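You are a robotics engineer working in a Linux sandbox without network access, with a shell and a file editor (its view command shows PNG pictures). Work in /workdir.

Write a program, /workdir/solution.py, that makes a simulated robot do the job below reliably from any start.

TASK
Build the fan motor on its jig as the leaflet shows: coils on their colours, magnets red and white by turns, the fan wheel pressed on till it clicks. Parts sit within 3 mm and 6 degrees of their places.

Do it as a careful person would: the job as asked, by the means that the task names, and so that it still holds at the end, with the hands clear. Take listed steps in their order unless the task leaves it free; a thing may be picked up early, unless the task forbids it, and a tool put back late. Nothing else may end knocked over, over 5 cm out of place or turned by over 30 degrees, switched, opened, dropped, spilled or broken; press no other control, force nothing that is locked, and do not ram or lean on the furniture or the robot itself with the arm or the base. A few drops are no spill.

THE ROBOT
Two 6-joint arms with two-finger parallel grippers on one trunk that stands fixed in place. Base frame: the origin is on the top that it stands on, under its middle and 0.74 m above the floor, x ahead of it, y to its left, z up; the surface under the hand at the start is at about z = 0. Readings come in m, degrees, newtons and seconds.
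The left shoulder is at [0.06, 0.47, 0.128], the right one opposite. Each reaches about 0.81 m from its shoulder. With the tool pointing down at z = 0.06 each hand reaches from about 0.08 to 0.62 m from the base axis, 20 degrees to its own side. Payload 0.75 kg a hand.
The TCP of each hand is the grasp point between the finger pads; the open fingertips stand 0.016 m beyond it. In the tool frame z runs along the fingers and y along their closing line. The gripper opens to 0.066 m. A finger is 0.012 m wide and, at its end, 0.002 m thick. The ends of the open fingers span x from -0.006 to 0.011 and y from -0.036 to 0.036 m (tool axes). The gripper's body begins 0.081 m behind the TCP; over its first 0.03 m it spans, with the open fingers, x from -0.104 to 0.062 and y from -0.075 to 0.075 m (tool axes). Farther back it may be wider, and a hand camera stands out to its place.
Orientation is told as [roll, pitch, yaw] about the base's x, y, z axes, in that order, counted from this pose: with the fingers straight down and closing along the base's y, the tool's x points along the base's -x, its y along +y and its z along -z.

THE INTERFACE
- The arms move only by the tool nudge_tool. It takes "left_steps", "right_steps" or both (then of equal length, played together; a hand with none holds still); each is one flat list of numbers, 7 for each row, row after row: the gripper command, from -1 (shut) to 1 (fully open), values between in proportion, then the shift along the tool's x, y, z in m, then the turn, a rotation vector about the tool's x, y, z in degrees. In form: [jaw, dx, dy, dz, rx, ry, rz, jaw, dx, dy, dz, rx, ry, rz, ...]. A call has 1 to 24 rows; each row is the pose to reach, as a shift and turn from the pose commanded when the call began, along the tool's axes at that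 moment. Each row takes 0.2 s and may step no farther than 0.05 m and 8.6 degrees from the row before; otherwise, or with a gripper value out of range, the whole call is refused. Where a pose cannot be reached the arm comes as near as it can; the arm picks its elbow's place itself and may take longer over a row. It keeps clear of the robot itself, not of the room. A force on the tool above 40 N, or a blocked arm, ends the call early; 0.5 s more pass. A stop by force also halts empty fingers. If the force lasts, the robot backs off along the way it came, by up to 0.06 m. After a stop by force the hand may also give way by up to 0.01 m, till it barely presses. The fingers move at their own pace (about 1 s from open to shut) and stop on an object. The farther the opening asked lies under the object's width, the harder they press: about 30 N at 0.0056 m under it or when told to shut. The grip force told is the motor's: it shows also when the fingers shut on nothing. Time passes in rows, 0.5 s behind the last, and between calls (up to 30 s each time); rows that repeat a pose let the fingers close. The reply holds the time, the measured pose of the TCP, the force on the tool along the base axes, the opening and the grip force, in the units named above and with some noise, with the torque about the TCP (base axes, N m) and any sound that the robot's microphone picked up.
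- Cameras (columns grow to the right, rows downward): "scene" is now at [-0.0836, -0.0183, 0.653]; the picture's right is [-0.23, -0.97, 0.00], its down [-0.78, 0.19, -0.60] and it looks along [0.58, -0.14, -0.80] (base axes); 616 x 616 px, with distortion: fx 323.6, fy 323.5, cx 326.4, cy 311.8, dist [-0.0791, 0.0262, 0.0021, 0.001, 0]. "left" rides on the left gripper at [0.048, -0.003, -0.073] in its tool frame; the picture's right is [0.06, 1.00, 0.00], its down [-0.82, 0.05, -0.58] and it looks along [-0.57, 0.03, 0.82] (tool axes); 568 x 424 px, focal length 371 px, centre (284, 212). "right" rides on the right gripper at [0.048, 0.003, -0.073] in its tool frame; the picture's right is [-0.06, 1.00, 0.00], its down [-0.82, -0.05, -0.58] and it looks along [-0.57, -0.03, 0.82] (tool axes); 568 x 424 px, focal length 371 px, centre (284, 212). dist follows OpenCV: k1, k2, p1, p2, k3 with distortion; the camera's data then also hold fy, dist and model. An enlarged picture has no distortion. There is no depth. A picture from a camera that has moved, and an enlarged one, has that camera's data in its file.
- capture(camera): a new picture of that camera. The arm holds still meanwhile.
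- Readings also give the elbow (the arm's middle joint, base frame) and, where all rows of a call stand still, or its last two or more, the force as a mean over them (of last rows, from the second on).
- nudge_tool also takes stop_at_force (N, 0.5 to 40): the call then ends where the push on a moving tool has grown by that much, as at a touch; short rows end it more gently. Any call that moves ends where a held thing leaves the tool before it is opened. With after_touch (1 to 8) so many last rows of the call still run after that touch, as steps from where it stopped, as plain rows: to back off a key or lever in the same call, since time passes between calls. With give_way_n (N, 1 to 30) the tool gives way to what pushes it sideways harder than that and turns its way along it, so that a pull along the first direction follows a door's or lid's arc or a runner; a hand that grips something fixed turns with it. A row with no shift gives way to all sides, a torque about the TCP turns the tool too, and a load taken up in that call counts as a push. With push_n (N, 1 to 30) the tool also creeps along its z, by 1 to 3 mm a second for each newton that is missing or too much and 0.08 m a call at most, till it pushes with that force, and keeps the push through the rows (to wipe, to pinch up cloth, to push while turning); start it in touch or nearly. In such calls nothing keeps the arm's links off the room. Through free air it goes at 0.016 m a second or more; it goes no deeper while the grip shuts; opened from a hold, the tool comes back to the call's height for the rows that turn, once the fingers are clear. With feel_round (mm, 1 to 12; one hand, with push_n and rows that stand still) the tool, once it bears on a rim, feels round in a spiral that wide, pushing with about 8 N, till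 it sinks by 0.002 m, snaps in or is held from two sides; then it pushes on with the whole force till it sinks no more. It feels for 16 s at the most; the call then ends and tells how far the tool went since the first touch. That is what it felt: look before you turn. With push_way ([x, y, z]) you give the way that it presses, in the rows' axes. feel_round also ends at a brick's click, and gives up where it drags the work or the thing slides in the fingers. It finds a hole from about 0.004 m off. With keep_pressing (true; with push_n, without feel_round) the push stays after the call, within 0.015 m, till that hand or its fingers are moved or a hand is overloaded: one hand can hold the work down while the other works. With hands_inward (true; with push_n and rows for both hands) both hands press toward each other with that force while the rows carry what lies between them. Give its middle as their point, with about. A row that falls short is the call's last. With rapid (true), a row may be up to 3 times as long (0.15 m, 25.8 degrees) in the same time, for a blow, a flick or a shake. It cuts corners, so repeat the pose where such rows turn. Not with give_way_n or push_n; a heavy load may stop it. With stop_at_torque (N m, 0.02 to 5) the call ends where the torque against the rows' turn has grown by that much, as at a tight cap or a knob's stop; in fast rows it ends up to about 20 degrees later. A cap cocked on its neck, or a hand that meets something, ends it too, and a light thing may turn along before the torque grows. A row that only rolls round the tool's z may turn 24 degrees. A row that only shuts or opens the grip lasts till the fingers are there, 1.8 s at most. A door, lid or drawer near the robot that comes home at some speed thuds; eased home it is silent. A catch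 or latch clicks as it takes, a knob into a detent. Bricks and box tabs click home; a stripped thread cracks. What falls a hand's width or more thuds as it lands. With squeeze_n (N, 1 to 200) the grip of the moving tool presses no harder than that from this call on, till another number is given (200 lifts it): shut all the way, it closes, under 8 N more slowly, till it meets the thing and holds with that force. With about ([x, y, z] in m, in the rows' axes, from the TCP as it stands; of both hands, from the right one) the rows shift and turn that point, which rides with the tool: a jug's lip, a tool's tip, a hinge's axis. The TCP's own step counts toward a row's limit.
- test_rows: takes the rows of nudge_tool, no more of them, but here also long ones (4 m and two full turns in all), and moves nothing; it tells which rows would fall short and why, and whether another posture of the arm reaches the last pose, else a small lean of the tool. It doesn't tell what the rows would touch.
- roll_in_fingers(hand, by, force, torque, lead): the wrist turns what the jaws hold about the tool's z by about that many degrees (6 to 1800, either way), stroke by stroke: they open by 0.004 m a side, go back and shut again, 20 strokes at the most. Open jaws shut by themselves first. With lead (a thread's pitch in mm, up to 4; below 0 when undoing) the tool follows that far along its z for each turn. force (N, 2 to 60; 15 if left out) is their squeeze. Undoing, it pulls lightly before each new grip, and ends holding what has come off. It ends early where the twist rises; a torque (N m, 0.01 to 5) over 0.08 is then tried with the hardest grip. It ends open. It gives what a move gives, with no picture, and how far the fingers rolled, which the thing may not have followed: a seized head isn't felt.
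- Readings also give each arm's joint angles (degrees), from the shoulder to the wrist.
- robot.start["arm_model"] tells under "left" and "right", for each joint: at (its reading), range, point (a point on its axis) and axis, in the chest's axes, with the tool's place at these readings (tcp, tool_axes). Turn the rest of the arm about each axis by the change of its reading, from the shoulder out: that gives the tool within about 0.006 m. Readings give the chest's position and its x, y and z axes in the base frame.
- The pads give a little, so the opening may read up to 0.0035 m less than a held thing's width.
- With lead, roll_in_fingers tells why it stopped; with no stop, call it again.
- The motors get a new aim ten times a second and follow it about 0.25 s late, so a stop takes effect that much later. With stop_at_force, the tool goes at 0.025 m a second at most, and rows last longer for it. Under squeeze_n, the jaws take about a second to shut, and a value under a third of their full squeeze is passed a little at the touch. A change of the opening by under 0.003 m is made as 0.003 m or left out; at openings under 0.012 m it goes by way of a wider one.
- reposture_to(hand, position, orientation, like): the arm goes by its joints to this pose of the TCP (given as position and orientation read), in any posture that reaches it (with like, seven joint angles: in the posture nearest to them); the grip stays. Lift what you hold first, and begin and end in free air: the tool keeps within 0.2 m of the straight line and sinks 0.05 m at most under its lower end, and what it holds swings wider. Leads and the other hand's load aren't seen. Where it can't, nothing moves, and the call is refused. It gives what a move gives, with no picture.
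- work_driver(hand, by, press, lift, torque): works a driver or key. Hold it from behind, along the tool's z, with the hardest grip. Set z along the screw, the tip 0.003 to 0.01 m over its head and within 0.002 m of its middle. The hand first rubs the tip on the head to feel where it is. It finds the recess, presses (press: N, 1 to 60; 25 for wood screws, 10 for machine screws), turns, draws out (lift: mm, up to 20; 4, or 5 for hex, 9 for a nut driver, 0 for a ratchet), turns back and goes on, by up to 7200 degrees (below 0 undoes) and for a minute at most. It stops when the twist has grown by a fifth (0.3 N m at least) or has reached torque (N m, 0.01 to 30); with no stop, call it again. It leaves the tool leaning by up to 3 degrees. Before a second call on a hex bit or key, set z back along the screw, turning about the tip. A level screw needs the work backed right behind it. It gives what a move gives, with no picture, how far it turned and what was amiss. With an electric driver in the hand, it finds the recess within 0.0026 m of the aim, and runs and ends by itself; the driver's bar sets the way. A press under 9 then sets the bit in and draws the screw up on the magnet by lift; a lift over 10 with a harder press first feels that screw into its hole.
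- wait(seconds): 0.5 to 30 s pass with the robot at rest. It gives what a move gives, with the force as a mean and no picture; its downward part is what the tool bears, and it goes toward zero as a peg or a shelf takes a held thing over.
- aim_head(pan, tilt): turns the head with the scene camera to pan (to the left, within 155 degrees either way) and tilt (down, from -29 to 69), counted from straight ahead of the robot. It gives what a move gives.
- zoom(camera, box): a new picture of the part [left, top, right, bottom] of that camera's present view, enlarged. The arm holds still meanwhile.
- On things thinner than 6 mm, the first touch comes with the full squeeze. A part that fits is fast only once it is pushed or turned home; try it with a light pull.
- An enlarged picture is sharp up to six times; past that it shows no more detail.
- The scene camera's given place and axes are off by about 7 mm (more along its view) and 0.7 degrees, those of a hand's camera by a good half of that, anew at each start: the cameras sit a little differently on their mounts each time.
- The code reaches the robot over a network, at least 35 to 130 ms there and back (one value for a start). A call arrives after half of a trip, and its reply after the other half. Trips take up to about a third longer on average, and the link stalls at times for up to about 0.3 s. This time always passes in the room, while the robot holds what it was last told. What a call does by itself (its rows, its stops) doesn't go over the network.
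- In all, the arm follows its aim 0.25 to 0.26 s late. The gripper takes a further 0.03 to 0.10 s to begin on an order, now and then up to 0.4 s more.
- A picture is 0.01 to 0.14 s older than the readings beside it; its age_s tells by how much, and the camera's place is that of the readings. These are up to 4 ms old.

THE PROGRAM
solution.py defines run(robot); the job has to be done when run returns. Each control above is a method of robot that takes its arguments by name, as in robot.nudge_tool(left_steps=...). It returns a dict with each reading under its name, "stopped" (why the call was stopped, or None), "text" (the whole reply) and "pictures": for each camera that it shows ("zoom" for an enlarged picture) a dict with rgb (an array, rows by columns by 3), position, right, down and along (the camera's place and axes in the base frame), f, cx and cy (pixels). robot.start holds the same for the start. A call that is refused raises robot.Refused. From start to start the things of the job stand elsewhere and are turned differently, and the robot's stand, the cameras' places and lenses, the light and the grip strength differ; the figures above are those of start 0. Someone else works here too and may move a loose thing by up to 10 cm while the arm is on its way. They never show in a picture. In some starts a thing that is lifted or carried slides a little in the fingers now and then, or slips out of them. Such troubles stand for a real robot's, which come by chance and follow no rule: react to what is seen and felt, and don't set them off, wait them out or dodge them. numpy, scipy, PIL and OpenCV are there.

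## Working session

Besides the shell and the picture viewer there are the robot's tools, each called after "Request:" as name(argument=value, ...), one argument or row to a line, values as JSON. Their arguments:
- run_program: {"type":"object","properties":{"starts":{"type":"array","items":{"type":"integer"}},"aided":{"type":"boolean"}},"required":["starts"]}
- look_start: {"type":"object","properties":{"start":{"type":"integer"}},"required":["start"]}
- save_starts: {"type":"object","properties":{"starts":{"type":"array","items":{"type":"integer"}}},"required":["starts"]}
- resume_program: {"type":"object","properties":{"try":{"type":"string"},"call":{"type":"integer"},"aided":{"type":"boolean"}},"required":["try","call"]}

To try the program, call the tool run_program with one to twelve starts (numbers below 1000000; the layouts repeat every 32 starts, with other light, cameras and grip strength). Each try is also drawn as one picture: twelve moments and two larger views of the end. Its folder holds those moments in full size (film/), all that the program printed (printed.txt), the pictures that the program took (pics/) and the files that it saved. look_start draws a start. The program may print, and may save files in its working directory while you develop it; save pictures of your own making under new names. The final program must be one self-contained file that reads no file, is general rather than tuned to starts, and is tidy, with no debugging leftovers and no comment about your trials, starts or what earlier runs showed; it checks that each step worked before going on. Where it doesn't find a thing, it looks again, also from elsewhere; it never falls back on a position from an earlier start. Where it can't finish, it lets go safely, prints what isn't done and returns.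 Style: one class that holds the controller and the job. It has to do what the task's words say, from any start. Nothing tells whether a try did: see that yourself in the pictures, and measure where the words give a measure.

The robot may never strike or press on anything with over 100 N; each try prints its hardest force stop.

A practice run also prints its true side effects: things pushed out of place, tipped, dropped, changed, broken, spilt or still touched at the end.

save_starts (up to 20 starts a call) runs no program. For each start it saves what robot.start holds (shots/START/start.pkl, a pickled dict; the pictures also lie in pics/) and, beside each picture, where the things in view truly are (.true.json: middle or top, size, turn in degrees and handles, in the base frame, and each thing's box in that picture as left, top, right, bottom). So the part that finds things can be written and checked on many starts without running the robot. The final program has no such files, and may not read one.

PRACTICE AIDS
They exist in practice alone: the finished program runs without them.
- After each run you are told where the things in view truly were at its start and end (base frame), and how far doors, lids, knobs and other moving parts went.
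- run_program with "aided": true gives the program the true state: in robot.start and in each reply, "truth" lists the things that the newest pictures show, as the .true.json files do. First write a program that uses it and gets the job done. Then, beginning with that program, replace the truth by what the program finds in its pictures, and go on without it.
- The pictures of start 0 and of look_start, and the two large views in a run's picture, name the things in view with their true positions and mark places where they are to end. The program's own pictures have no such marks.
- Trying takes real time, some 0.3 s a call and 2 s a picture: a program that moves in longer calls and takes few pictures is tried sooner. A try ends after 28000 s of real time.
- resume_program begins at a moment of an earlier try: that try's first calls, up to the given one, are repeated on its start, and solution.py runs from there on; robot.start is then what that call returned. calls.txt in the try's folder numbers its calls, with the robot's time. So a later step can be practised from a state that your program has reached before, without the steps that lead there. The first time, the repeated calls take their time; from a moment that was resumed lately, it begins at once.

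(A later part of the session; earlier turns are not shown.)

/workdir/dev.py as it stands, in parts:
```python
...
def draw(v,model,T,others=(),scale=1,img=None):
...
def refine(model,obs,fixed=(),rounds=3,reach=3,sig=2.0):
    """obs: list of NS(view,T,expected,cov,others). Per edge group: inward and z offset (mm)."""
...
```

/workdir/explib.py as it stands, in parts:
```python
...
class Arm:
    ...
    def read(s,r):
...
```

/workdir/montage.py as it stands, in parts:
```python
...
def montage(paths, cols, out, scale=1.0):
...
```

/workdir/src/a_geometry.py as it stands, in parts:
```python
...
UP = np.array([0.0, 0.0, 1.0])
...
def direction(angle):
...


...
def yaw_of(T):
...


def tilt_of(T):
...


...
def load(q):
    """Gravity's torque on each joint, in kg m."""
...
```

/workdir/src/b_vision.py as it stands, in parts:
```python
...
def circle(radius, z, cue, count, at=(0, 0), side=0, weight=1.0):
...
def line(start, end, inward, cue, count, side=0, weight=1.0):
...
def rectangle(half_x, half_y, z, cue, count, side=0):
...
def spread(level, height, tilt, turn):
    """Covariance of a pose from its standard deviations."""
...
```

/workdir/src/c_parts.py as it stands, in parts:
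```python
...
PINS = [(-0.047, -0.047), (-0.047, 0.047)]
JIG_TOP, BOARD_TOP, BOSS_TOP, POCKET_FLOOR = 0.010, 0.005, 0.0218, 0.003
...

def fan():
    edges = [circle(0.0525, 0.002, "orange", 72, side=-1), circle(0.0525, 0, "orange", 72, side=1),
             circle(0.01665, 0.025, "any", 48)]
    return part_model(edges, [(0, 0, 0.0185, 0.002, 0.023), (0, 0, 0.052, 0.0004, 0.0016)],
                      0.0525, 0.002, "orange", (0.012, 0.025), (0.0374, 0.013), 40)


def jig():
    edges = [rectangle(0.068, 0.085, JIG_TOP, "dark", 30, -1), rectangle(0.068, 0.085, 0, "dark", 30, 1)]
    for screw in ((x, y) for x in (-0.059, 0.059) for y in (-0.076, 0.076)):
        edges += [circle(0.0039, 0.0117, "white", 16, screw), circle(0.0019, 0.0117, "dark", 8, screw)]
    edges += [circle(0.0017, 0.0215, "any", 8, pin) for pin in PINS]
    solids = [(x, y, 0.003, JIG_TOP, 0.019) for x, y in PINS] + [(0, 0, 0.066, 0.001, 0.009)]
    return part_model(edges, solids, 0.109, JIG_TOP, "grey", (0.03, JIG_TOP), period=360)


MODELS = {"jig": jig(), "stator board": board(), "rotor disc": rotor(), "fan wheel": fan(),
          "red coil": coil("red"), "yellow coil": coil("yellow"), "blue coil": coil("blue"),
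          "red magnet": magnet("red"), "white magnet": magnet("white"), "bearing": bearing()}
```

View /workdir/tmp/m.png

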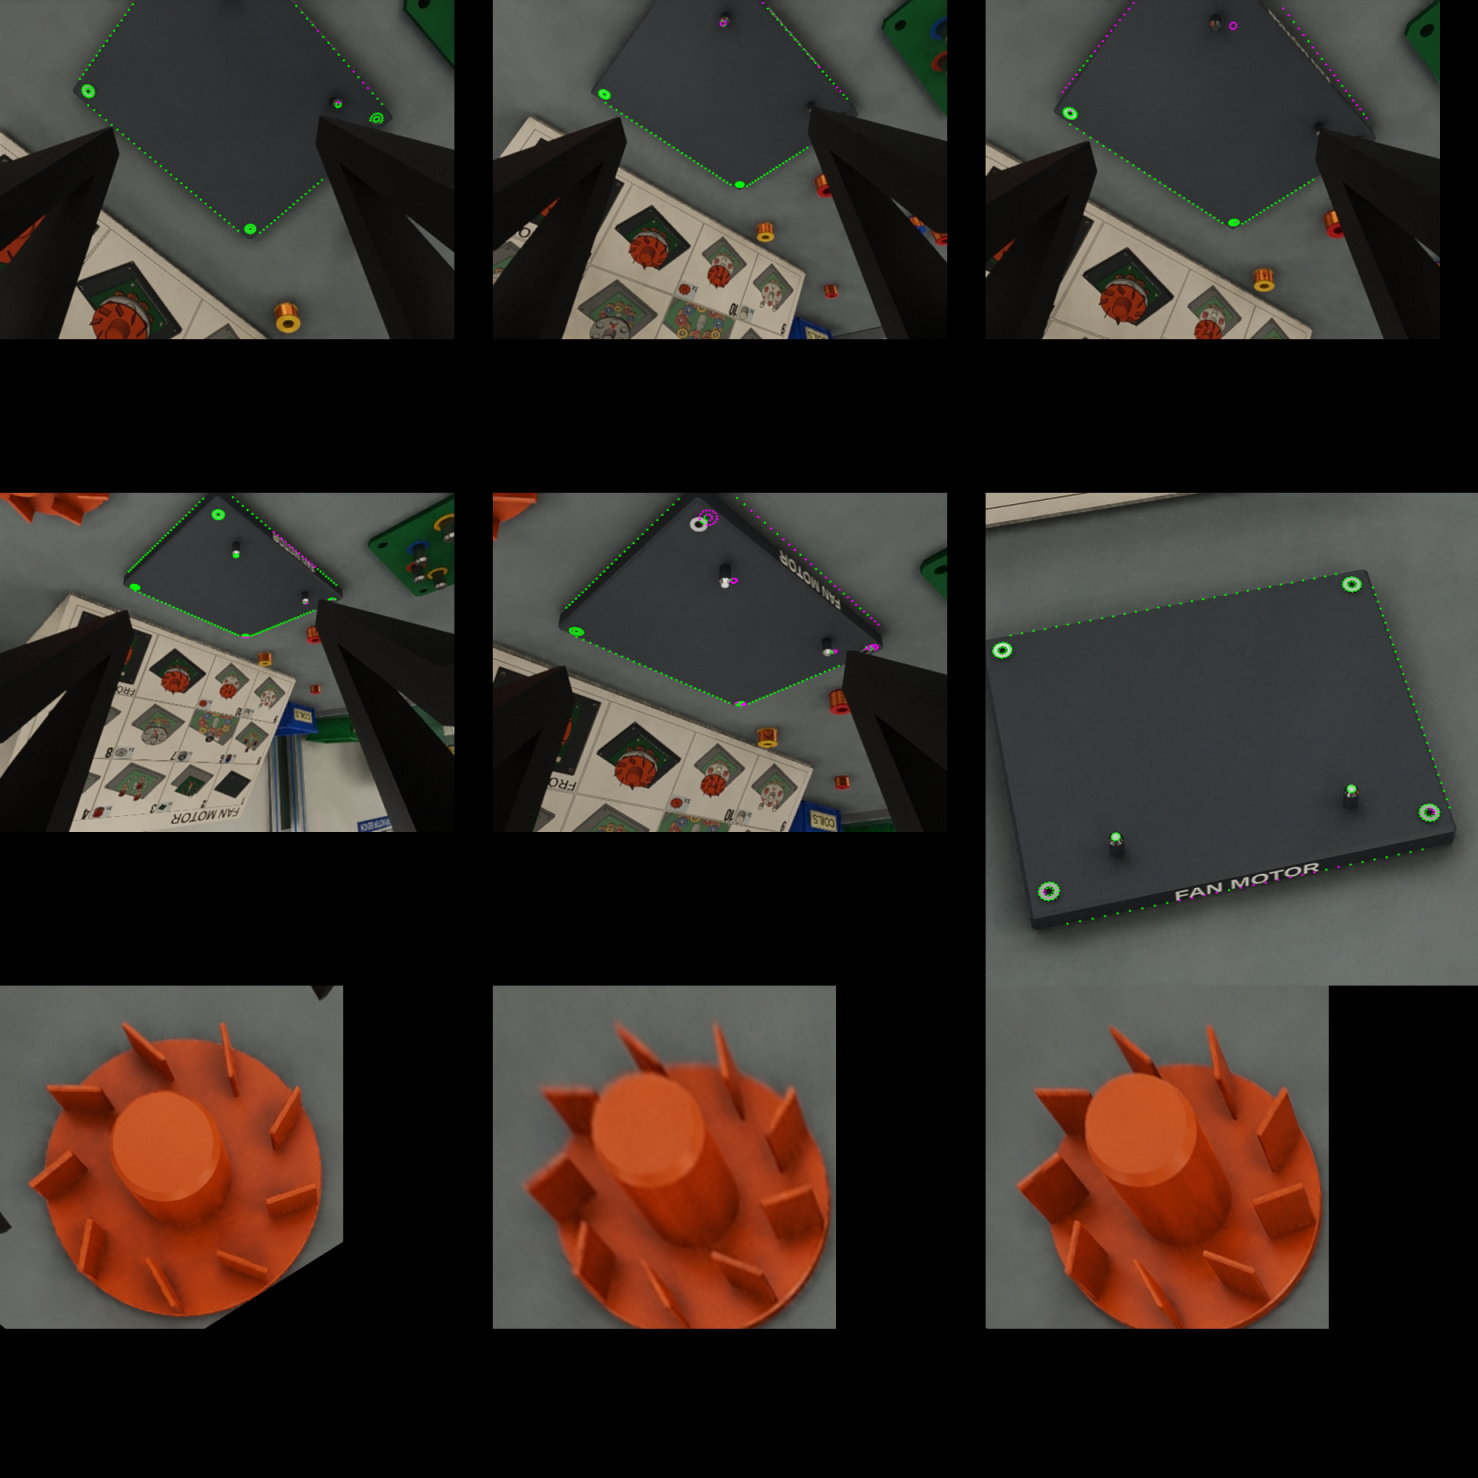

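```bash
cd /workdir && python3 - <<'EOF'
s=open('src/c_parts.py').read()
a=s.index('def fan():'); b=s.index('MODELS =')
s=s[:a]+'''def fan():
    edges = [circle(0.0525, 0.002, "orange", 72, side=-1), circle(0.0525, 0, "orange", 72, side=1),
             circle(0.01665, 0.025, "any", 48)]
    for angle in range(0, 360, 40):
        root, tip = 0.0359 * direction(angle - 15) + 0.014 * UP, 0.0504 * direction(angle) + 0.014 * UP
        across = np.cross(UP, tip - root) / norm(tip - root)
        edges += [line(root - 0.0009 * way, tip - 0.0009 * way, way, "white", 4, weight=0.5)
                  for way in (across, -across)]
    return part_model(edges, [(0, 0, 0.0185, 0.002, 0.023), (0, 0, 0.052, 0.0004, 0.0016)],
                      0.0525, 0.002, "orange", (0.012, 0.025), (0.0374, 0.013), 40)


def jig():
    foot = rectangle(0.068, 0.085, 0, "dark", 30, 1)
    unlettered = (foot[:, 0] > -0.067) | (abs(foot[:, 1]) > 0.04)
    edges = [rectangle(0.068, 0.085, 0.0094, "dark", 30, -1), foot[unlettered]]
    for screw in ((x, y) for x in (-0.059, 0.059) for y in (-0.076, 0.076)):
        edges += [circle(0.0039, 0.0118, "white", 16, screw), circle(0.00175, 0.0118, "dark", 8, screw)]
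    edges += [circle(0.0016, 0.0215, "any", 8, pin) for pin in PINS]
    solids = [(x, y, 0.003, JIG_TOP, 0.019) for x, y in PINS] + [(0, 0, 0.066, 0.001, 0.009)]
    return part_model(edges, solids, 0.109, JIG_TOP, "grey", (0.03, JIG_TOP), period=360)


'''+s[b:]
open('src/c_parts.py','w').write(s)
EOF
cat > t3.py <<'EOF'
exec(open('t2.py').read().split("if __name__")[0])
obs=collect('jig',tiles,.2,.0025,cov=spread(.01,.01,1,5))+collect('jig',hand('jig'),.05,.0015,(-4,0,4),at=(.33,-.08),mins=.75); print(len(obs))
m=refine(MODELS['jig'],obs,fixed=[(5,0),(5,1),(2,0),(3,0)]); print(np.array([o.score for o in obs]))
ims=[draw(o.view,m,o.T) for o in obs[-3:]]
T=np.arange(0,40,3)
obs=collect('fan wheel',tiles,.2,.002,T,cov=spread(.01,.005,1,5),mins=.6)+collect('fan wheel',hand('fan'),.05,.0015,T,at=(.33,-.25),mins=.5); print(len(obs))
m=refine(MODELS['fan wheel'],obs,fixed=[(0,1),(0,0)],rounds=5); print(np.array([o.score for o in obs])); print(np.array([np.r_[o.T[:3,3]*1e3,yaw_of(o.T)%40,tilt_of(o.T)] for o in obs]))
ims+=[draw(o.view,m,o.T) for o in obs[-5::2]]
montage(ims,3,'tmp/m.png',.8)
EOF
rm -f tmp/m.png; python3 t3.py; python3 - <<'EOF'
import pickle,glob
for f in glob.glob('/workdir/runs/00*/log.pkl'):
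    for e in pickle.load(open(f,'rb')):
        for t in e.get('r',{}).get('truth',[]) or []:
            if any(k in t['name'] for k in('fan','jig','bearing','rotor')): print(f[14:24],{k:v for k,v in t.items() if k not in('box','handles')})
EOF
```

```text
15
0 [ 0.00 -0.33 -0.33 -0.33  1.00  1.00  0.00  1.00] out,dz [ 0.10  0.10] sd [ 0.32  0.61] n 139 match 0.93 strength 0.93
1 [ 0.00 -0.33 -0.33 -0.33  1.00  1.00  1.00  0.00] out,dz [ 0.11  0.27] sd [ 0.18  0.54] n 68 match 0.75 strength 0.77
2 [ 9.40 -0.33 -0.33 -0.33  1.00 -1.00  0.00  1.00] out,dz [-0.00 -0.31] sd [ 0.00  0.10] n 452 match 0.93 strength 0.93
3 [ 9.40 -0.33 -0.33 -0.33  1.00 -1.00  1.00  0.00] out,dz [ 0.00  0.07] sd [ 0.00  0.17] n 485 match 0.94 strength 0.94
4 [11.80 -0.33 -0.33 -0.33  1.00  0.00  0.00  0.00] out,dz [-0.03 -0.07] sd [ 0.04  0.11] n 332 match 0.97 strength 0.99
5 [ 11.80   0.33   0.33   0.33   1.00   0.00   0.00   0.00] out,dz [ 0.00 -0.00] sd [ 0.00  0.00] n 666 match 0.98 strength 0.98
6 [ 21.50   0.00   0.00   0.00   1.00   0.00   0.00   0.00] out,dz [-0.03 -0.03] sd [ 0.05  0.15] n 197 match 0.90 strength 0.96
[ 0.99  0.99  0.97  0.98  0.98  0.97  0.99  0.95  0.99  0.87  0.88  0.89  0.87  0.88  0.95]
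11
0 [ 0.00  1.00  0.00 -1.00  1.00  1.00  0.00  0.00] out,dz [-0.00 -0.00] sd [ 0.00  0.00] n 257 match 0.99 strength 1.00
1 [ 2.00  1.00  0.00 -1.00  1.00 -1.00  0.00  0.00] out,dz [ 0.02 -0.87] sd [ 0.10  0.28] n 475 match 0.84 strength 0.90
2 [ 14.00   0.33   0.33   0.33   0.50   0.00   0.00   0.00] out,dz [ 0.09 -0.40] sd [ 0.03  0.19] n 788 match 0.54 strength 0.67
3 [ 25.00   0.00   0.00   0.00   1.00   0.00   0.00   0.00] out,dz [ 0.01 -0.76] sd [ 0.04  0.20] n 528 match 0.78 strength 0.81
[ 0.73  0.88  0.70  0.70  0.72  0.80  0.77  0.87  0.80  0.79  0.74]
[[ 390.80 -208.14   -8.23   34.52    0.21]
 [ 314.42 -255.18  -16.49   26.29    0.61]
 [ 393.75 -222.94   -0.59   12.42    0.52]
 [ 381.60 -274.31   -7.32   38.62    0.94]
 [ 396.24 -136.88   -9.59   25.24    0.10]
 [ 332.21 -281.37   -8.86   19.76    1.21]
 [ 332.20 -281.36   -8.95   19.68    1.33]
 [ 335.03 -279.79   -4.87   19.65    1.60]
 [ 335.15 -279.73   -5.07   19.58    1.63]
 [ 337.67 -278.82   -0.10   20.00    1.96]
 [ 337.25 -279.16    0.11   20.07    2.19]]
008_start1 {'name': 'double row bearing', 'centre': [0.147, -0.058, 0.006], 'size': [0.022, 0.021, 0.012], 'yaw': -36.0, 'tilt': 0, 'foot_top_z': [0.0, 0.012]}
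008_start1 {'name': 'rotor disc', 'centre': [0.299, -0.254, 0.014], 'size': [0.104, 0.105, 0.027], 'yaw': 159.0, 'tilt': 0, 'foot_top_z': [0.0, 0.027]}
008_start1 {'name': 'double row bearing', 'centre': [0.147, -0.058, 0.006], 'size': [0.022, 0.021, 0.012], 'yaw': -36.0, 'tilt': 0, 'foot_top_z': [0.0, 0.012]}
008_start1 {'name': 'rotor disc', 'centre': [0.299, -0.254, 0.014], 'size': [0.104, 0.105, 0.027], 'yaw': 159.0, 'tilt': 0, 'foot_top_z': [0.0, 0.027]}
008_start1 {'name': 'double row bearing', 'centre': [0.147, -0.058, 0.006], 'size': [0.022, 0.021, 0.012], 'yaw': -36.0, 'tilt': 0, 'foot_top_z': [0.0, 0.012]}
008_start1 {'name': 'rotor disc', 'centre': [0.299, -0.254, 0.014], 'size': [0.104, 0.105, 0.027], 'yaw': 159.0, 'tilt': 0, 'foot_top_z': [0.0, 0.027]}
008_start1 {'name': 'double row bearing', 'centre': [0.147, -0.058, 0.006], 'size': [0.022, 0.021, 0.012], 'yaw': -36.0, 'tilt': 0, 'foot_top_z': [0.0, 0.012]}
008_start1 {'name': 'rotor disc', 'centre': [0.299, -0.254, 0.014], 'size': [0.104, 0.105, 0.027], 'yaw': 159.0, 'tilt': 0, 'foot_top_z': [0.0, 0.027]}
008_start1 {'name': 'double row bearing', 'centre': [0.147, -0.058, 0.006], 'size': [0.022, 0.021, 0.012], 'yaw': -36.0, 'tilt': 0, 'foot_top_z': [0.0, 0.012]}
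008_start1 {'name': 'rotor disc', 'centre': [0.299, -0.254, 0.014], 'size': [0.104, 0.105, 0.027], 'yaw': 159.0, 'tilt': 0, 'foot_top_z': [0.0, 0.027]}
008_start1 {'name': 'double row bearing', 'centre': [0.147, -0.058, 0.006], 'size': [0.022, 0.021, 0.012], 'yaw': -36.0, 'tilt': 0, 'foot_top_z': [0.0, 0.012]}
008_start1 {'name': 'rotor disc', 'centre': [0.299, -0.254, 0.014], 'size': [0.104, 0.105, 0.027], 'yaw': 159.0, 'tilt': 0, 'foot_top_z': [0.0, 0.027]}
008_start1 {'name': 'double row bearing', 'centre': [0.147, -0.058, 0.006], 'size': [0.022, 0.021, 0.012], 'yaw': -36.0, 'tilt': 0, 'foot_top_z': [0.0, 0.012]}
008_start1 {'name': 'rotor disc', 'centre': [0.299, -0.254, 0.014], 'size': [0.104, 0.105, 0.027], 'yaw': 159.0, 'tilt': 0, 'foot_top_z': [0.0, 0.027]}
008_start1 {'name': 'double row bearing', 'centre': [0.147, -0.058, 0.006], 'size': [0.022, 0.021, 0.012], 'yaw': -36.0, 'tilt': 0, 'foot_top_z': [0.0, 0.012]}
008_start1 {'name': 'rotor disc', 'centre': [0.299, -0.254, 0.014], 'size': [0.104, 0.105, 0.027], 'yaw': 159.0, 'tilt': 0, 'foot_top_z': [0.0, 0.027]}
008_start1 {'name': 'double row bearing', 'centre': [0.147, -0.058, 0.006], 'size': [0.022, 0.021, 0.012], 'yaw': -36.0, 'tilt': 0, 'foot_top_z': [0.0, 0.012]}
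008_start1 {'name': 'rotor disc', 'centre': [0.299, -0.254, 0.014], 'size': [0.104, 0.105, 0.027], 'yaw': 159.0, 'tilt': 0, 'foot_top_z': [0.0, 0.027]}
008_start1 {'name': 'double row bearing', 'centre': [0.147, -0.058, 0.006], 'size': [0.022, 0.021, 0.012], 'yaw': -36.0, 'tilt': 0, 'foot_top_z': [0.0, 0.012]}
008_start1 {'name': 'rotor disc', 'centre': [0.299, -0.254, 0.014], 'size': [0.104, 0.105, 0.027], 'yaw': 159.0, 'tilt': 0, 'foot_top_z': [0.0, 0.027]}
008_start1 {'name': 'double row bearing', 'centre': [0.147, -0.058, 0.006], 'size': [0.022, 0.021, 0.012], 'yaw': -36.0, 'tilt': 0, 'foot_top_z': [0.0, 0.012]}
008_start1 {'name': 'rotor disc', 'centre': [0.299, -0.254, 0.014], 'size': [0.104, 0.105, 0.027], 'yaw': 159.0, 'tilt': 0, 'foot_top_z': [0.0, 0.027]}
008_start1 {'name': 'double row bearing', 'centre': [0.147, -0.058, 0.006], 'size': [0.022, 0.021, 0.012], 'yaw': -36.0, 'tilt': 0, 'foot_top_z': [0.0, 0.012]}
008_start1 {'name': 'rotor disc', 'centre': [0.299, -0.254, 0.014], 'size': [0.104, 0.105, 0.027], 'yaw': 159.0, 'tilt': 0, 'foot_top_z': [0.0, 0.027]}
008_start1 {'name': 'double row bearing', 'centre': [0.147, -0.058, 0.006], 'size': [0.022, 0.021, 0.012], 'yaw': -36.0, 'tilt': 0, 'foot_top_z': [0.0, 0.012]}
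008_start1 {'name': 'rotor disc', 'centre': [0.299, -0.254, 0.014], 'size': [0.104, 0.105, 0.027], 'yaw': 159.0, 'tilt': 0, 'foot_top_z': [0.0, 0.027]}
008_start1 {'name': 'double row bearing', 'centre': [0.147, -0.058, 0.006], 'size': [0.022, 0.021, 0.012], 'yaw': -36.0, 'tilt': 0, 'foot_top_z': [0.0, 0.012]}
008_start1 {'name': 'rotor disc', 'centre': [0.299, -0.254, 0.014], 'size': [0.104, 0.105, 0.027], 'yaw': 159.0, 'tilt': 0, 'foot_top_z': [0.0, 0.027]}
008_start1 {'name': 'double row bearing', 'centre': [0.147, -0.058, 0.006], 'size': [0.022, 0.021, 0.012], 'yaw': -36.0, 'tilt': 0, 'foot_top_z': [0.0, 0.012]}
008_start1 {'name': 'rotor disc', 'centre': [0.299, -0.254, 0.014], 'size': [0.104, 0.105, 0.027], 'yaw': 159.0, 'tilt': 0, 'foot_top_z': [0.0, 0.027]}
008_start1 {'name': 'double row bearing', 'centre': [0.147, -0.058, 0.006], 'size': [0.022, 0.021, 0.012], 'yaw': -36.0, 'tilt': 0, 'foot_top_z': [0.0, 0.012]}
008_start1 {'name': 'rotor disc', 'centre': [0.299, -0.254, 0.014], 'size': [0.104, 0.105, 0.027], 'yaw': 159.0, 'tilt': 0, 'foot_top_z': [0.0, 0.027]}
008_start1 {'name': 'double row bearing', 'centre': [0.147, -0.058, 0.006], 'size': [0.022, 0.021, 0.012], 'yaw': -36.0, 'tilt': 0, 'foot_top_z': [0.0, 0.012]}
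008_start1 {'name': 'rotor disc', 'centre': [0.299, -0.254, 0.014], 'size': [0.104, 0.105, 0.027], 'yaw': 159.0, 'tilt': 0, 'foot_top_z': [0.0, 0.027]}
008_start1 {'name': 'double row bearing', 'centre': [0.147, -0.058, 0.006], 'size': [0.022, 0.021, 0.012], 'yaw': -36.0, 'tilt': 0, 'foot_top_z': [0.0, 0.012]}
008_start1 {'name': 'rotor disc', 'centre': [0.299, -0.254, 0.014], 'size': [0.104, 0.105, 0.027], 'yaw': 159.0, 'tilt': 0, 'foot_top_z': [0.0, 0.027]}
008_start1 {'name': 'double row bearing', 'centre': [0.147, -0.058, 0.006], 'size': [0.022, 0.021, 0.012], 'yaw': -36.0, 'tilt': 0, 'foot_top_z': [0.0, 0.012]}
008_start1 {'name': 'rotor disc', 'centre': [0.299, -0.254, 0.014], 'size': [0.104, 0.105, 0.027], 'yaw': 159.0, 'tilt': 0, 'foot_top_z': [0.0, 0.027]}
008_start1 {'name': 'double row bearing', 'centre': [0.147, -0.058, 0.006], 'size': [0.022, 0.021, 0.012], 'yaw': -36.0, 'tilt': 0, 'foot_top_z': [0.0, 0.012]}
008_start1 {'name': 'rotor disc', 'centre': [0.299, -0.254, 0.014], 'size': [0.104, 0.105, 0.027], 'yaw': 159.0, 'tilt': 0, 'foot_top_z': [0.0, 0.027]}
008_start1 {'name': 'double row bearing', 'centre': [0.147, -0.058, 0.006], 'size': [0.022, 0.021, 0.012], 'yaw': -36.0, 'tilt': 0, 'foot_top_z': [0.0, 0.012]}
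008_start1 {'name': 'rotor disc', 'centre': [0.299, -0.254, 0.014], 'size': [0.104, 0.105, 0.027], 'yaw': 159.0, 'tilt': 0, 'foot_top_z': [0.0, 0.027]}
008_start1 {'name': 'double row bearing', 'centre': [0.147, -0.058, 0.006], 'size': [0.022, 0.021, 0.012], 'yaw': -36.0, 'tilt': 0, 'foot_top_z': [0.0, 0.012]}
008_start1 {'name': 'rotor disc', 'centre': [0.299, -0.254, 0.014], 'size': [0.104, 0.105, 0.027], 'yaw': 159.0, 'tilt': 0, 'foot_top_z': [0.0, 0.027]}
008_start1 {'name': 'double row bearing', 'centre': [0.147, -0.058, 0.006], 'size': [0.022, 0.021, 0.012], 'yaw': -36.0, 'tilt': 0, 'foot_top_z': [0.0, 0.012]}
008_start1 {'name': 'rotor disc', 'centre': [0.299, -0.254, 0.014], 'size': [0.104, 0.105, 0.027], 'yaw': 159.0, 'tilt': 0, 'foot_top_z': [0.0, 0.027]}
008_start1 {'name': 'double row bearing', 'centre': [0.147, -0.058, 0.006], 'size': [0.022, 0.021, 0.012], 'yaw': -36.0, 'tilt': 0, 'foot_top_z': [0.0, 0.012]}
008_start1 {'name': 'rotor disc', 'centre': [0.299, -0.254, 0.014], 'size': [0.104, 0.105, 0.027], 'yaw': 159.0, 'tilt': 0, 'foot_top_z': [0.0, 0.027]}
008_start1 {'name': 'double row bearing', 'centre': [0.147, -0.058, 0.006], 'size': [0.022, 0.021, 0.012], 'yaw': -36.0, 'tilt': 0, 'foot_top_z': [0.0, 0.012]}
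008_start1 {'name': 'rotor disc', 'centre': [0.299, -0.254, 0.014], 'size': [0.104, 0.105, 0.027], 'yaw': 159.0, 'tilt': 0, 'foot_top_z': [0.0, 0.027]}
008_start1 {'name': 'double row bearing', 'centre': [0.147, -0.058, 0.006], 'size': [0.022, 0.021, 0.012], 'yaw': -36.0, 'tilt': 0, 'foot_top_z': [0.0, 0.012]}
008_start1 {'name': 'rotor disc', 'centre': [0.299, -0.254, 0.014], 'size': [0.104, 0.105, 0.027], 'yaw': 159.0, 'tilt': 0, 'foot_top_z': [0.0, 0.027]}
008_start1 {'name': 'double row bearing', 'centre': [0.147, -0.058, 0.006], 'size': [0.022, 0.021, 0.012], 'yaw': -36.0, 'tilt': 0, 'foot_top_z': [0.0, 0.012]}
008_start1 {'name': 'rotor disc', 'centre': [0.299, -0.254, 0.014], 'size': [0.104, 0.105, 0.027], 'yaw': 159.0, 'tilt': 0, 'foot_top_z': [0.0, 0.027]}
008_start1 {'name': 'double row bearing', 'centre': [0.147, -0.058, 0.006], 'size': [0.022, 0.021, 0.012], 'yaw': -36.0, 'tilt': 0, 'foot_top_z': [0.0, 0.012]}
008_start1 {'name': 'rotor disc', 'centre': [0.299, -0.254, 0.014], 'size': [0.104, 0.105, 0.027], 'yaw': 159.0, 'tilt': 0, 'foot_top_z': [0.0, 0.027]}
008_start1 {'name': 'double row bearing', 'centre': [0.147, -0.058, 0.006], 'size': [0.022, 0.021, 0.012], 'yaw': -36.0, 'tilt': 0, 'foot_top_z': [0.0, 0.012]}
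008_start1 {'name': 'rotor disc', 'centre': [0.299, -0.254, 0.014], 'size': [0.104, 0.105, 0.027], 'yaw': 159.0, 'tilt': 0, 'foot_top_z': [0.0, 0.027]}
008_start1 {'name': 'double row bearing', 'centre': [0.147, -0.058, 0.006], 'size': [0.022, 0.021, 0.012], 'yaw': -36.0, 'tilt': 0, 'foot_top_z': [0.0, 0.012]}
008_start1 {'name': 'rotor disc', 'centre': [0.299, -0.254, 0.014], 'size': [0.104, 0.105, 0.027], 'yaw': 159.0, 'tilt': 0, 'foot_top_z': [0.0, 0.027]}
008_start1 {'name': 'double row bearing', 'centre': [0.147, -0.058, 0.006], 'size': [0.022, 0.021, 0.012], 'yaw': -36.0, 'tilt': 0, 'foot_top_z': [0.0, 0.012]}
008_start1 {'name': 'rotor disc', 'centre': [0.299, -0.254, 0.014], 'size': [0.104, 0.105, 0.027], 'yaw': 159.0, 'tilt': 0, 'foot_top_z': [0.0, 0.027]}
008_start1 {'name': 'double row bearing', 'centre': [0.147, -0.058, 0.006], 'size': [0.022, 0.021, 0.012], 'yaw': -36.0, 'tilt': 0, 'foot_top_z': [0.0, 0.012]}
008_start1 {'name': 'rotor disc', 'centre': [0.299, -0.254, 0.014], 'size': [0.104, 0.105, 0.027], 'yaw': 159.0, 'tilt': 0, 'foot_top_z': [0.0, 0.027]}
008_start1 {'name': 'double row bearing', 'centre': [0.147, -0.058, 0.006], 'size': [0.022, 0.021, 0.012], 'yaw': -36.0, 'tilt': 0, 'foot_top_z': [0.0, 0.012]}
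008_start1 {'name': 'rotor disc', 'centre': [0.299, -0.254, 0.014], 'size': [0.104, 0.105, 0.027], 'yaw': 159.0, 'tilt': 0, 'foot_top_z': [0.0, 0.027]}
008_start1 {'name': 'double row bearing', 'centre': [0.147, -0.058, 0.006], 'size': [0.022, 0.021, 0.012], 'yaw': -36.0, 'tilt': 0, 'foot_top_z': [0.0, 0.012]}
008_start1 {'name': 'rotor disc', 'centre': [0.299, -0.254, 0.014], 'size': [0.104, 0.105, 0.027], 'yaw': 159.0, 'tilt': 0, 'foot_top_z': [0.0, 0.027]}
008_start1 {'name': 'double row bearing', 'centre': [0.147, -0.058, 0.006], 'size': [0.022, 0.021, 0.012], 'yaw': -36.0, 'tilt': 0, 'foot_top_z': [0.0, 0.012]}
008_start1 {'name': 'rotor disc', 'centre': [0.299, -0.254, 0.014], 'size': [0.104, 0.105, 0.027], 'yaw': 159.0, 'tilt': 0, 'foot_top_z': [0.0, 0.027]}
008_start1 {'name': 'double row bearing', 'centre': [0.147, -0.058, 0.006], 'size': [0.022, 0.021, 0.012], 'yaw': -36.0, 'tilt': 0, 'foot_top_z': [0.0, 0.012]}
008_start1 {'name': 'rotor disc', 'centre': [0.299, -0.254, 0.014], 'size': [0.104, 0.105, 0.027], 'yaw': 159.0, 'tilt': 0, 'foot_top_z': [0.0, 0.027]}
008_start1 {'name': 'double row bearing', 'centre': [0.147, -0.058, 0.006], 'size': [0.022, 0.021, 0.012], 'yaw': -36.0, 'tilt': 0, 'foot_top_z': [0.0, 0.012]}
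008_start1 {'name': 'rotor disc', 'centre': [0.299, -0.254, 0.014], 'size': [0.104, 0.105, 0.027], 'yaw': 159.0, 'tilt': 0, 'foot_top_z': [0.0, 0.027]}
008_start1 {'name': 'double row bearing', 'centre': [0.147, -0.058, 0.006], 'size': [0.022, 0.021, 0.012], 'yaw': -36.0, 'tilt': 0, 'foot_top_z': [0.0, 0.012]}
008_start1 {'name': 'rotor disc', 'centre': [0.299, -0.254, 0.014], 'size': [0.104, 0.105, 0.027], 'yaw': 159.0, 'tilt': 0, 'foot_top_z': [0.0, 0.027]}
008_start1 {'name': 'double row bearing', 'centre': [0.147, -0.058, 0.006], 'size': [0.022, 0.021, 0.012], 'yaw': -36.0, 'tilt': 0, 'foot_top_z': [0.0, 0.012]}
008_start1 {'name': 'rotor disc', 'centre': [0.299, -0.254, 0.014], 'size': [0.104, 0.105, 0.027], 'yaw': 159.0, 'tilt': 0, 'foot_top_z': [0.0, 0.027]}
008_start1 {'name': 'double row bearing', 'centre': [0.147, -0.058, 0.006], 'size': [0.022, 0.021, 0.012], 'yaw': -36.0, 'tilt': 0, 'foot_top_z': [0.0, 0.012]}
008_start1 {'name': 'rotor disc', 'centre': [0.299, -0.254, 0.014], 'size': [0.104, 0.105, 0.027], 'yaw': 159.0, 'tilt': 0, 'foot_top_z': [0.0, 0.027]}
008_start1 {'name': 'double row bearing', 'centre': [0.147, -0.058, 0.006], 'size': [0.022, 0.021, 0.012], 'yaw': -36.0, 'tilt': 0, 'foot_top_z': [0.0, 0.012]}
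008_start1 {'name': 'rotor disc', 'centre': [0.299, -0.254, 0.014], 'size': [0.104, 0.105, 0.027], 'yaw': 159.0, 'tilt': 0, 'foot_top_z': [0.0, 0.027]}
008_start1 {'name': 'double row bearing', 'centre': [0.147, -0.058, 0.006], 'size': [0.022, 0.021, 0.012], 'yaw': -36.0, 'tilt': 0, 'foot_top_z': [0.0, 0.012]}
008_start1 {'name': 'rotor disc', 'centre': [0.299, -0.254, 0.014], 'size': [0.104, 0.105, 0.027], 'yaw': 159.0, 'tilt': 0, 'foot_top_z': [0.0, 0.027]}
< truncated lines 111-1100 >
...7], 'yaw': 92.0, 'tilt': 0, 'foot_top_z': [0.0, 0.027]}
007_start4 {'name': 'double row bearing', 'centre': [0.196, -0.021, 0.006], 'size': [0.022, 0.021, 0.012], 'yaw': -19.0, 'tilt': 0, 'foot_top_z': [0.0, 0.012]}
007_start4 {'name': 'rotor disc', 'centre': [0.528, -0.406, 0.014], 'size': [0.104, 0.105, 0.027], 'yaw': 92.0, 'tilt': 0, 'foot_top_z': [0.0, 0.027]}
007_start4 {'name': 'double row bearing', 'centre': [0.196, -0.021, 0.006], 'size': [0.022, 0.021, 0.012], 'yaw': -19.0, 'tilt': 0, 'foot_top_z': [0.0, 0.012]}
007_start4 {'name': 'rotor disc', 'centre': [0.528, -0.406, 0.014], 'size': [0.104, 0.105, 0.027], 'yaw': 92.0, 'tilt': 0, 'foot_top_z': [0.0, 0.027]}
007_start4 {'name': 'double row bearing', 'centre': [0.196, -0.021, 0.006], 'size': [0.022, 0.021, 0.012], 'yaw': -19.0, 'tilt': 0, 'foot_top_z': [0.0, 0.012]}
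007_start4 {'name': 'rotor disc', 'centre': [0.528, -0.406, 0.014], 'size': [0.104, 0.105, 0.027], 'yaw': 92.0, 'tilt': 0, 'foot_top_z': [0.0, 0.027]}
005_start0 {'name': 'double row bearing', 'centre': [0.349, 0.29, 0.006], 'size': [0.022, 0.021, 0.012], 'yaw': 116.0, 'tilt': 0, 'foot_top_z': [0.0, 0.012]}
005_start0 {'name': 'rotor disc', 'centre': [0.136, -0.235, 0.014], 'size': [0.104, 0.105, 0.027], 'yaw': 36.0, 'tilt': 0, 'foot_top_z': [0.0, 0.027]}
005_start0 {'name': 'double row bearing', 'centre': [0.349, 0.29, 0.006], 'size': [0.022, 0.021, 0.012], 'yaw': 116.0, 'tilt': 0, 'foot_top_z': [0.0, 0.012]}
005_start0 {'name': 'rotor disc', 'centre': [0.136, -0.235, 0.014], 'size': [0.104, 0.105, 0.027], 'yaw': 36.0, 'tilt': 0, 'foot_top_z': [0.0, 0.027]}
005_start0 {'name': 'double row bearing', 'centre': [0.349, 0.29, 0.006], 'size': [0.022, 0.021, 0.012], 'yaw': 116.0, 'tilt': 0, 'foot_top_z': [0.0, 0.012]}
005_start0 {'name': 'rotor disc', 'centre': [0.136, -0.235, 0.014], 'size': [0.104, 0.105, 0.027], 'yaw': 36.0, 'tilt': 0, 'foot_top_z': [0.0, 0.027]}
005_start0 {'name': 'double row bearing', 'centre': [0.349, 0.29, 0.006], 'size': [0.022, 0.021, 0.012], 'yaw': 116.0, 'tilt': 0, 'foot_top_z': [0.0, 0.012]}
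005_start0 {'name': 'rotor disc', 'centre': [0.136, -0.235, 0.014], 'size': [0.104, 0.105, 0.027], 'yaw': 36.0, 'tilt': 0, 'foot_top_z': [0.0, 0.027]}
005_start0 {'name': 'double row bearing', 'centre': [0.349, 0.29, 0.006], 'size': [0.022, 0.021, 0.012], 'yaw': 116.0, 'tilt': 0, 'foot_top_z': [0.0, 0.012]}
005_start0 {'name': 'rotor disc', 'centre': [0.136, -0.235, 0.014], 'size': [0.104, 0.105, 0.027], 'yaw': 36.0, 'tilt': 0, 'foot_top_z': [0.0, 0.027]}
005_start0 {'name': 'double row bearing', 'centre': [0.349, 0.29, 0.006], 'size': [0.022, 0.021, 0.012], 'yaw': 116.0, 'tilt': 0, 'foot_top_z': [0.0, 0.012]}
005_start0 {'name': 'rotor disc', 'centre': [0.136, -0.235, 0.014], 'size': [0.104, 0.105, 0.027], 'yaw': 36.0, 'tilt': 0, 'foot_top_z': [0.0, 0.027]}
005_start0 {'name': 'double row bearing', 'centre': [0.349, 0.29, 0.006], 'size': [0.022, 0.021, 0.012], 'yaw': 116.0, 'tilt': 0, 'foot_top_z': [0.0, 0.012]}
005_start0 {'name': 'rotor disc', 'centre': [0.136, -0.235, 0.014], 'size': [0.104, 0.105, 0.027], 'yaw': 36.0, 'tilt': 0, 'foot_top_z': [0.0, 0.027]}
005_start0 {'name': 'double row bearing', 'centre': [0.349, 0.29, 0.006], 'size': [0.022, 0.021, 0.012], 'yaw': 116.0, 'tilt': 0, 'foot_top_z': [0.0, 0.012]}
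005_start0 {'name': 'rotor disc', 'centre': [0.136, -0.235, 0.014], 'size': [0.104, 0.105, 0.027], 'yaw': 36.0, 'tilt': 0, 'foot_top_z': [0.0, 0.027]}
005_start0 {'name': 'double row bearing', 'centre': [0.349, 0.29, 0.006], 'size': [0.022, 0.021, 0.012], 'yaw': 116.0, 'tilt': 0, 'foot_top_z': [0.0, 0.012]}
005_start0 {'name': 'rotor disc', 'centre': [0.136, -0.235, 0.014], 'size': [0.104, 0.105, 0.027], 'yaw': 36.0, 'tilt': 0, 'foot_top_z': [0.0, 0.027]}
005_start0 {'name': 'double row bearing', 'centre': [0.349, 0.29, 0.006], 'size': [0.022, 0.021, 0.012], 'yaw': 116.0, 'tilt': 0, 'foot_top_z': [0.0, 0.012]}
005_start0 {'name': 'rotor disc', 'centre': [0.136, -0.235, 0.014], 'size': [0.104, 0.105, 0.027], 'yaw': 36.0, 'tilt': 0, 'foot_top_z': [0.0, 0.027]}
005_start0 {'name': 'double row bearing', 'centre': [0.349, 0.29, 0.006], 'size': [0.022, 0.021, 0.012], 'yaw': 116.0, 'tilt': 0, 'foot_top_z': [0.0, 0.012]}
005_start0 {'name': 'rotor disc', 'centre': [0.136, -0.235, 0.014], 'size': [0.104, 0.105, 0.027], 'yaw': 36.0, 'tilt': 0, 'foot_top_z': [0.0, 0.027]}
005_start0 {'name': 'double row bearing', 'centre': [0.349, 0.29, 0.006], 'size': [0.022, 0.021, 0.012], 'yaw': 116.0, 'tilt': 0, 'foot_top_z': [0.0, 0.012]}
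005_start0 {'name': 'rotor disc', 'centre': [0.136, -0.235, 0.014], 'size': [0.104, 0.105, 0.027], 'yaw': 36.0, 'tilt': 0, 'foot_top_z': [0.0, 0.027]}
005_start0 {'name': 'double row bearing', 'centre': [0.349, 0.29, 0.006], 'size': [0.022, 0.021, 0.012], 'yaw': 116.0, 'tilt': 0, 'foot_top_z': [0.0, 0.012]}
005_start0 {'name': 'rotor disc', 'centre': [0.136, -0.235, 0.014], 'size': [0.104, 0.105, 0.027], 'yaw': 36.0, 'tilt': 0, 'foot_top_z': [0.0, 0.027]}
005_start0 {'name': 'double row bearing', 'centre': [0.349, 0.29, 0.006], 'size': [0.022, 0.021, 0.012], 'yaw': 116.0, 'tilt': 0, 'foot_top_z': [0.0, 0.012]}
005_start0 {'name': 'rotor disc', 'centre': [0.136, -0.235, 0.014], 'size': [0.104, 0.105, 0.027], 'yaw': 36.0, 'tilt': 0, 'foot_top_z': [0.0, 0.027]}
005_start0 {'name': 'double row bearing', 'centre': [0.349, 0.29, 0.006], 'size': [0.022, 0.021, 0.012], 'yaw': 116.0, 'tilt': 0, 'foot_top_z': [0.0, 0.012]}
005_start0 {'name': 'rotor disc', 'centre': [0.136, -0.235, 0.014], 'size': [0.104, 0.105, 0.027], 'yaw': 36.0, 'tilt': 0, 'foot_top_z': [0.0, 0.027]}
005_start0 {'name': 'double row bearing', 'centre': [0.349, 0.29, 0.006], 'size': [0.022, 0.021, 0.012], 'yaw': 116.0, 'tilt': 0, 'foot_top_z': [0.0, 0.012]}
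005_start0 {'name': 'rotor disc', 'centre': [0.136, -0.235, 0.014], 'size': [0.104, 0.105, 0.027], 'yaw': 36.0, 'tilt': 0, 'foot_top_z': [0.0, 0.027]}
005_start0 {'name': 'double row bearing', 'centre': [0.349, 0.29, 0.006], 'size': [0.022, 0.021, 0.012], 'yaw': 116.0, 'tilt': 0, 'foot_top_z': [0.0, 0.012]}
005_start0 {'name': 'rotor disc', 'centre': [0.136, -0.235, 0.014], 'size': [0.104, 0.105, 0.027], 'yaw': 36.0, 'tilt': 0, 'foot_top_z': [0.0, 0.027]}
005_start0 {'name': 'double row bearing', 'centre': [0.349, 0.29, 0.006], 'size': [0.022, 0.021, 0.012], 'yaw': 116.0, 'tilt': 0, 'foot_top_z': [0.0, 0.012]}
005_start0 {'name': 'rotor disc', 'centre': [0.136, -0.235, 0.014], 'size': [0.104, 0.105, 0.027], 'yaw': 36.0, 'tilt': 0, 'foot_top_z': [0.0, 0.027]}
005_start0 {'name': 'double row bearing', 'centre': [0.349, 0.29, 0.006], 'size': [0.022, 0.021, 0.012], 'yaw': 116.0, 'tilt': 0, 'foot_top_z': [0.0, 0.012]}
005_start0 {'name': 'rotor disc', 'centre': [0.136, -0.235, 0.014], 'size': [0.104, 0.105, 0.027], 'yaw': 36.0, 'tilt': 0, 'foot_top_z': [0.0, 0.027]}
005_start0 {'name': 'double row bearing', 'centre': [0.349, 0.29, 0.006], 'size': [0.022, 0.021, 0.012], 'yaw': 116.0, 'tilt': 0, 'foot_top_z': [0.0, 0.012]}
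005_start0 {'name': 'rotor disc', 'centre': [0.136, -0.235, 0.014], 'size': [0.104, 0.105, 0.027], 'yaw': 36.0, 'tilt': 0, 'foot_top_z': [0.0, 0.027]}
005_start0 {'name': 'double row bearing', 'centre': [0.349, 0.29, 0.006], 'size': [0.022, 0.021, 0.012], 'yaw': 116.0, 'tilt': 0, 'foot_top_z': [0.0, 0.012]}
005_start0 {'name': 'rotor disc', 'centre': [0.136, -0.235, 0.014], 'size': [0.104, 0.105, 0.027], 'yaw': 36.0, 'tilt': 0, 'foot_top_z': [0.0, 0.027]}
005_start0 {'name': 'double row bearing', 'centre': [0.349, 0.29, 0.006], 'size': [0.022, 0.021, 0.012], 'yaw': 116.0, 'tilt': 0, 'foot_top_z': [0.0, 0.012]}
005_start0 {'name': 'rotor disc', 'centre': [0.136, -0.235, 0.014], 'size': [0.104, 0.105, 0.027], 'yaw': 36.0, 'tilt': 0, 'foot_top_z': [0.0, 0.027]}
005_start0 {'name': 'double row bearing', 'centre': [0.349, 0.29, 0.006], 'size': [0.022, 0.021, 0.012], 'yaw': 116.0, 'tilt': 0, 'foot_top_z': [0.0, 0.012]}
005_start0 {'name': 'rotor disc', 'centre': [0.136, -0.235, 0.014], 'size': [0.104, 0.105, 0.027], 'yaw': 36.0, 'tilt': 0, 'foot_top_z': [0.0, 0.027]}
005_start0 {'name': 'double row bearing', 'centre': [0.349, 0.29, 0.006], 'size': [0.022, 0.021, 0.012], 'yaw': 116.0, 'tilt': 0, 'foot_top_z': [0.0, 0.012]}
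005_start0 {'name': 'rotor disc', 'centre': [0.136, -0.235, 0.014], 'size': [0.104, 0.105, 0.027], 'yaw': 36.0, 'tilt': 0, 'foot_top_z': [0.0, 0.027]}
005_start0 {'name': 'double row bearing', 'centre': [0.349, 0.29, 0.006], 'size': [0.022, 0.021, 0.012], 'yaw': 116.0, 'tilt': 0, 'foot_top_z': [0.0, 0.012]}
005_start0 {'name': 'rotor disc', 'centre': [0.136, -0.235, 0.014], 'size': [0.104, 0.105, 0.027], 'yaw': 36.0, 'tilt': 0, 'foot_top_z': [0.0, 0.027]}
005_start0 {'name': 'double row bearing', 'centre': [0.349, 0.29, 0.006], 'size': [0.022, 0.021, 0.012], 'yaw': 116.0, 'tilt': 0, 'foot_top_z': [0.0, 0.012]}
005_start0 {'name': 'rotor disc', 'centre': [0.136, -0.235, 0.014], 'size': [0.104, 0.105, 0.027], 'yaw': 36.0, 'tilt': 0, 'foot_top_z': [0.0, 0.027]}
005_start0 {'name': 'double row bearing', 'centre': [0.349, 0.29, 0.006], 'size': [0.022, 0.021, 0.012], 'yaw': 116.0, 'tilt': 0, 'foot_top_z': [0.0, 0.012]}
005_start0 {'name': 'rotor disc', 'centre': [0.136, -0.235, 0.014], 'size': [0.104, 0.105, 0.027], 'yaw': 36.0, 'tilt': 0, 'foot_top_z': [0.0, 0.027]}
005_start0 {'name': 'double row bearing', 'centre': [0.349, 0.29, 0.006], 'size': [0.022, 0.021, 0.012], 'yaw': 116.0, 'tilt': 0, 'foot_top_z': [0.0, 0.012]}
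005_start0 {'name': 'rotor disc', 'centre': [0.136, -0.235, 0.014], 'size': [0.104, 0.105, 0.027], 'yaw': 36.0, 'tilt': 0, 'foot_top_z': [0.0, 0.027]}
005_start0 {'name': 'double row bearing', 'centre': [0.349, 0.29, 0.006], 'size': [0.022, 0.021, 0.012], 'yaw': 116.0, 'tilt': 0, 'foot_top_z': [0.0, 0.012]}
005_start0 {'name': 'rotor disc', 'centre': [0.136, -0.235, 0.014], 'size': [0.104, 0.105, 0.027], 'yaw': 36.0, 'tilt': 0, 'foot_top_z': [0.0, 0.027]}
005_start0 {'name': 'double row bearing', 'centre': [0.349, 0.29, 0.006], 'size': [0.022, 0.021, 0.012], 'yaw': 116.0, 'tilt': 0, 'foot_top_z': [0.0, 0.012]}
005_start0 {'name': 'rotor disc', 'centre': [0.136, -0.235, 0.014], 'size': [0.104, 0.105, 0.027], 'yaw': 36.0, 'tilt': 0, 'foot_top_z': [0.0, 0.027]}
005_start0 {'name': 'double row bearing', 'centre': [0.349, 0.29, 0.006], 'size': [0.022, 0.021, 0.012], 'yaw': 116.0, 'tilt': 0, 'foot_top_z': [0.0, 0.012]}
005_start0 {'name': 'rotor disc', 'centre': [0.136, -0.235, 0.014], 'size': [0.104, 0.105, 0.027], 'yaw': 36.0, 'tilt': 0, 'foot_top_z': [0.0, 0.027]}
005_start0 {'name': 'double row bearing', 'centre': [0.349, 0.29, 0.006], 'size': [0.022, 0.021, 0.012], 'yaw': 116.0, 'tilt': 0, 'foot_top_z': [0.0, 0.012]}
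005_start0 {'name': 'rotor disc', 'centre': [0.136, -0.235, 0.014], 'size': [0.104, 0.105, 0.027], 'yaw': 36.0, 'tilt': 0, 'foot_top_z': [0.0, 0.027]}
005_start0 {'name': 'double row bearing', 'centre': [0.349, 0.29, 0.006], 'size': [0.022, 0.021, 0.012], 'yaw': 116.0, 'tilt': 0, 'foot_top_z': [0.0, 0.012]}
005_start0 {'name': 'rotor disc', 'centre': [0.136, -0.235, 0.014], 'size': [0.104, 0.105, 0.027], 'yaw': 36.0, 'tilt': 0, 'foot_top_z': [0.0, 0.027]}
005_start0 {'name': 'double row bearing', 'centre': [0.349, 0.29, 0.006], 'size': [0.022, 0.021, 0.012], 'yaw': 116.0, 'tilt': 0, 'foot_top_z': [0.0, 0.012]}
005_start0 {'name': 'rotor disc', 'centre': [0.136, -0.235, 0.014], 'size': [0.104, 0.105, 0.027], 'yaw': 36.0, 'tilt': 0, 'foot_top_z': [0.0, 0.027]}
005_start0 {'name': 'double row bearing', 'centre': [0.349, 0.29, 0.006], 'size': [0.022, 0.021, 0.012], 'yaw': 116.0, 'tilt': 0, 'foot_top_z': [0.0, 0.012]}
005_start0 {'name': 'rotor disc', 'centre': [0.136, -0.235, 0.014], 'size': [0.104, 0.105, 0.027], 'yaw': 36.0, 'tilt': 0, 'foot_top_z': [0.0, 0.027]}
005_start0 {'name': 'double row bearing', 'centre': [0.349, 0.29, 0.006], 'size': [0.022, 0.021, 0.012], 'yaw': 116.0, 'tilt': 0, 'foot_top_z': [0.0, 0.012]}
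005_start0 {'name': 'rotor disc', 'centre': [0.136, -0.235, 0.014], 'size': [0.104, 0.105, 0.027], 'yaw': 36.0, 'tilt': 0, 'foot_top_z': [0.0, 0.027]}
005_start0 {'name': 'double row bearing', 'centre': [0.349, 0.29, 0.006], 'size': [0.022, 0.021, 0.012], 'yaw': 116.0, 'tilt': 0, 'foot_top_z': [0.0, 0.012]}
005_start0 {'name': 'rotor disc', 'centre': [0.136, -0.235, 0.014], 'size': [0.104, 0.105, 0.027], 'yaw': 36.0, 'tilt': 0, 'foot_top_z': [0.0, 0.027]}
005_start0 {'name': 'double row bearing', 'centre': [0.349, 0.29, 0.006], 'size': [0.022, 0.021, 0.012], 'yaw': 116.0, 'tilt': 0, 'foot_top_z': [0.0, 0.012]}
005_start0 {'name': 'rotor disc', 'centre': [0.136, -0.235, 0.014], 'size': [0.104, 0.105, 0.027], 'yaw': 36.0, 'tilt': 0, 'foot_top_z': [0.0, 0.027]}
005_start0 {'name': 'double row bearing', 'centre': [0.349, 0.29, 0.006], 'size': [0.022, 0.021, 0.012], 'yaw': 116.0, 'tilt': 0, 'foot_top_z': [0.0, 0.012]}
005_start0 {'name': 'rotor disc', 'centre': [0.136, -0.235, 0.014], 'size': [0.104, 0.105, 0.027], 'yaw': 36.0, 'tilt': 0, 'foot_top_z': [0.0, 0.027]}
005_start0 {'name': 'double row bearing', 'centre': [0.349, 0.29, 0.006], 'size': [0.022, 0.021, 0.012], 'yaw': 116.0, 'tilt': 0, 'foot_top_z': [0.0, 0.012]}
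005_start0 {'name': 'rotor disc', 'centre': [0.136, -0.235, 0.014], 'size': [0.104, 0.105, 0.027], 'yaw': 36.0, 'tilt': 0, 'foot_top_z': [0.0, 0.027]}
005_start0 {'name': 'double row bearing', 'centre': [0.349, 0.29, 0.006], 'size': [0.022, 0.021, 0.012], 'yaw': 116.0, 'tilt': 0, 'foot_top_z': [0.0, 0.012]}
005_start0 {'name': 'rotor disc', 'centre': [0.136, -0.235, 0.014], 'size': [0.104, 0.105, 0.027], 'yaw': 36.0, 'tilt': 0, 'foot_top_z': [0.0, 0.027]}
005_start0 {'name': 'double row bearing', 'centre': [0.349, 0.29, 0.006], 'size': [0.022, 0.021, 0.012], 'yaw': 116.0, 'tilt': 0, 'foot_top_z': [0.0, 0.012]}
005_start0 {'name': 'rotor disc', 'centre': [0.136, -0.235, 0.014], 'size': [0.104, 0.105, 0.027], 'yaw': 36.0, 'tilt': 0, 'foot_top_z': [0.0, 0.027]}
005_start0 {'name': 'double row bearing', 'centre': [0.349, 0.29, 0.006], 'size': [0.022, 0.021, 0.012], 'yaw': 116.0, 'tilt': 0, 'foot_top_z': [0.0, 0.012]}
005_start0 {'name': 'rotor disc', 'centre': [0.136, -0.235, 0.014], 'size': [0.104, 0.105, 0.027], 'yaw': 36.0, 'tilt': 0, 'foot_top_z': [0.0, 0.027]}
005_start0 {'name': 'double row bearing', 'centre': [0.349, 0.29, 0.006], 'size': [0.022, 0.021, 0.012], 'yaw': 116.0, 'tilt': 0, 'foot_top_z': [0.0, 0.012]}
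005_start0 {'name': 'rotor disc', 'centre': [0.136, -0.235, 0.014], 'size': [0.104, 0.105, 0.027], 'yaw': 36.0, 'tilt': 0, 'foot_top_z': [0.0, 0.027]}
005_start0 {'name': 'double row bearing', 'centre': [0.349, 0.29, 0.006], 'size': [0.022, 0.021, 0.012], 'yaw': 116.0, 'tilt': 0, 'foot_top_z': [0.0, 0.012]}
005_start0 {'name': 'rotor disc', 'centre': [0.136, -0.235, 0.014], 'size': [0.104, 0.105, 0.027], 'yaw': 36.0, 'tilt': 0, 'foot_top_z': [0.0, 0.027]}
```

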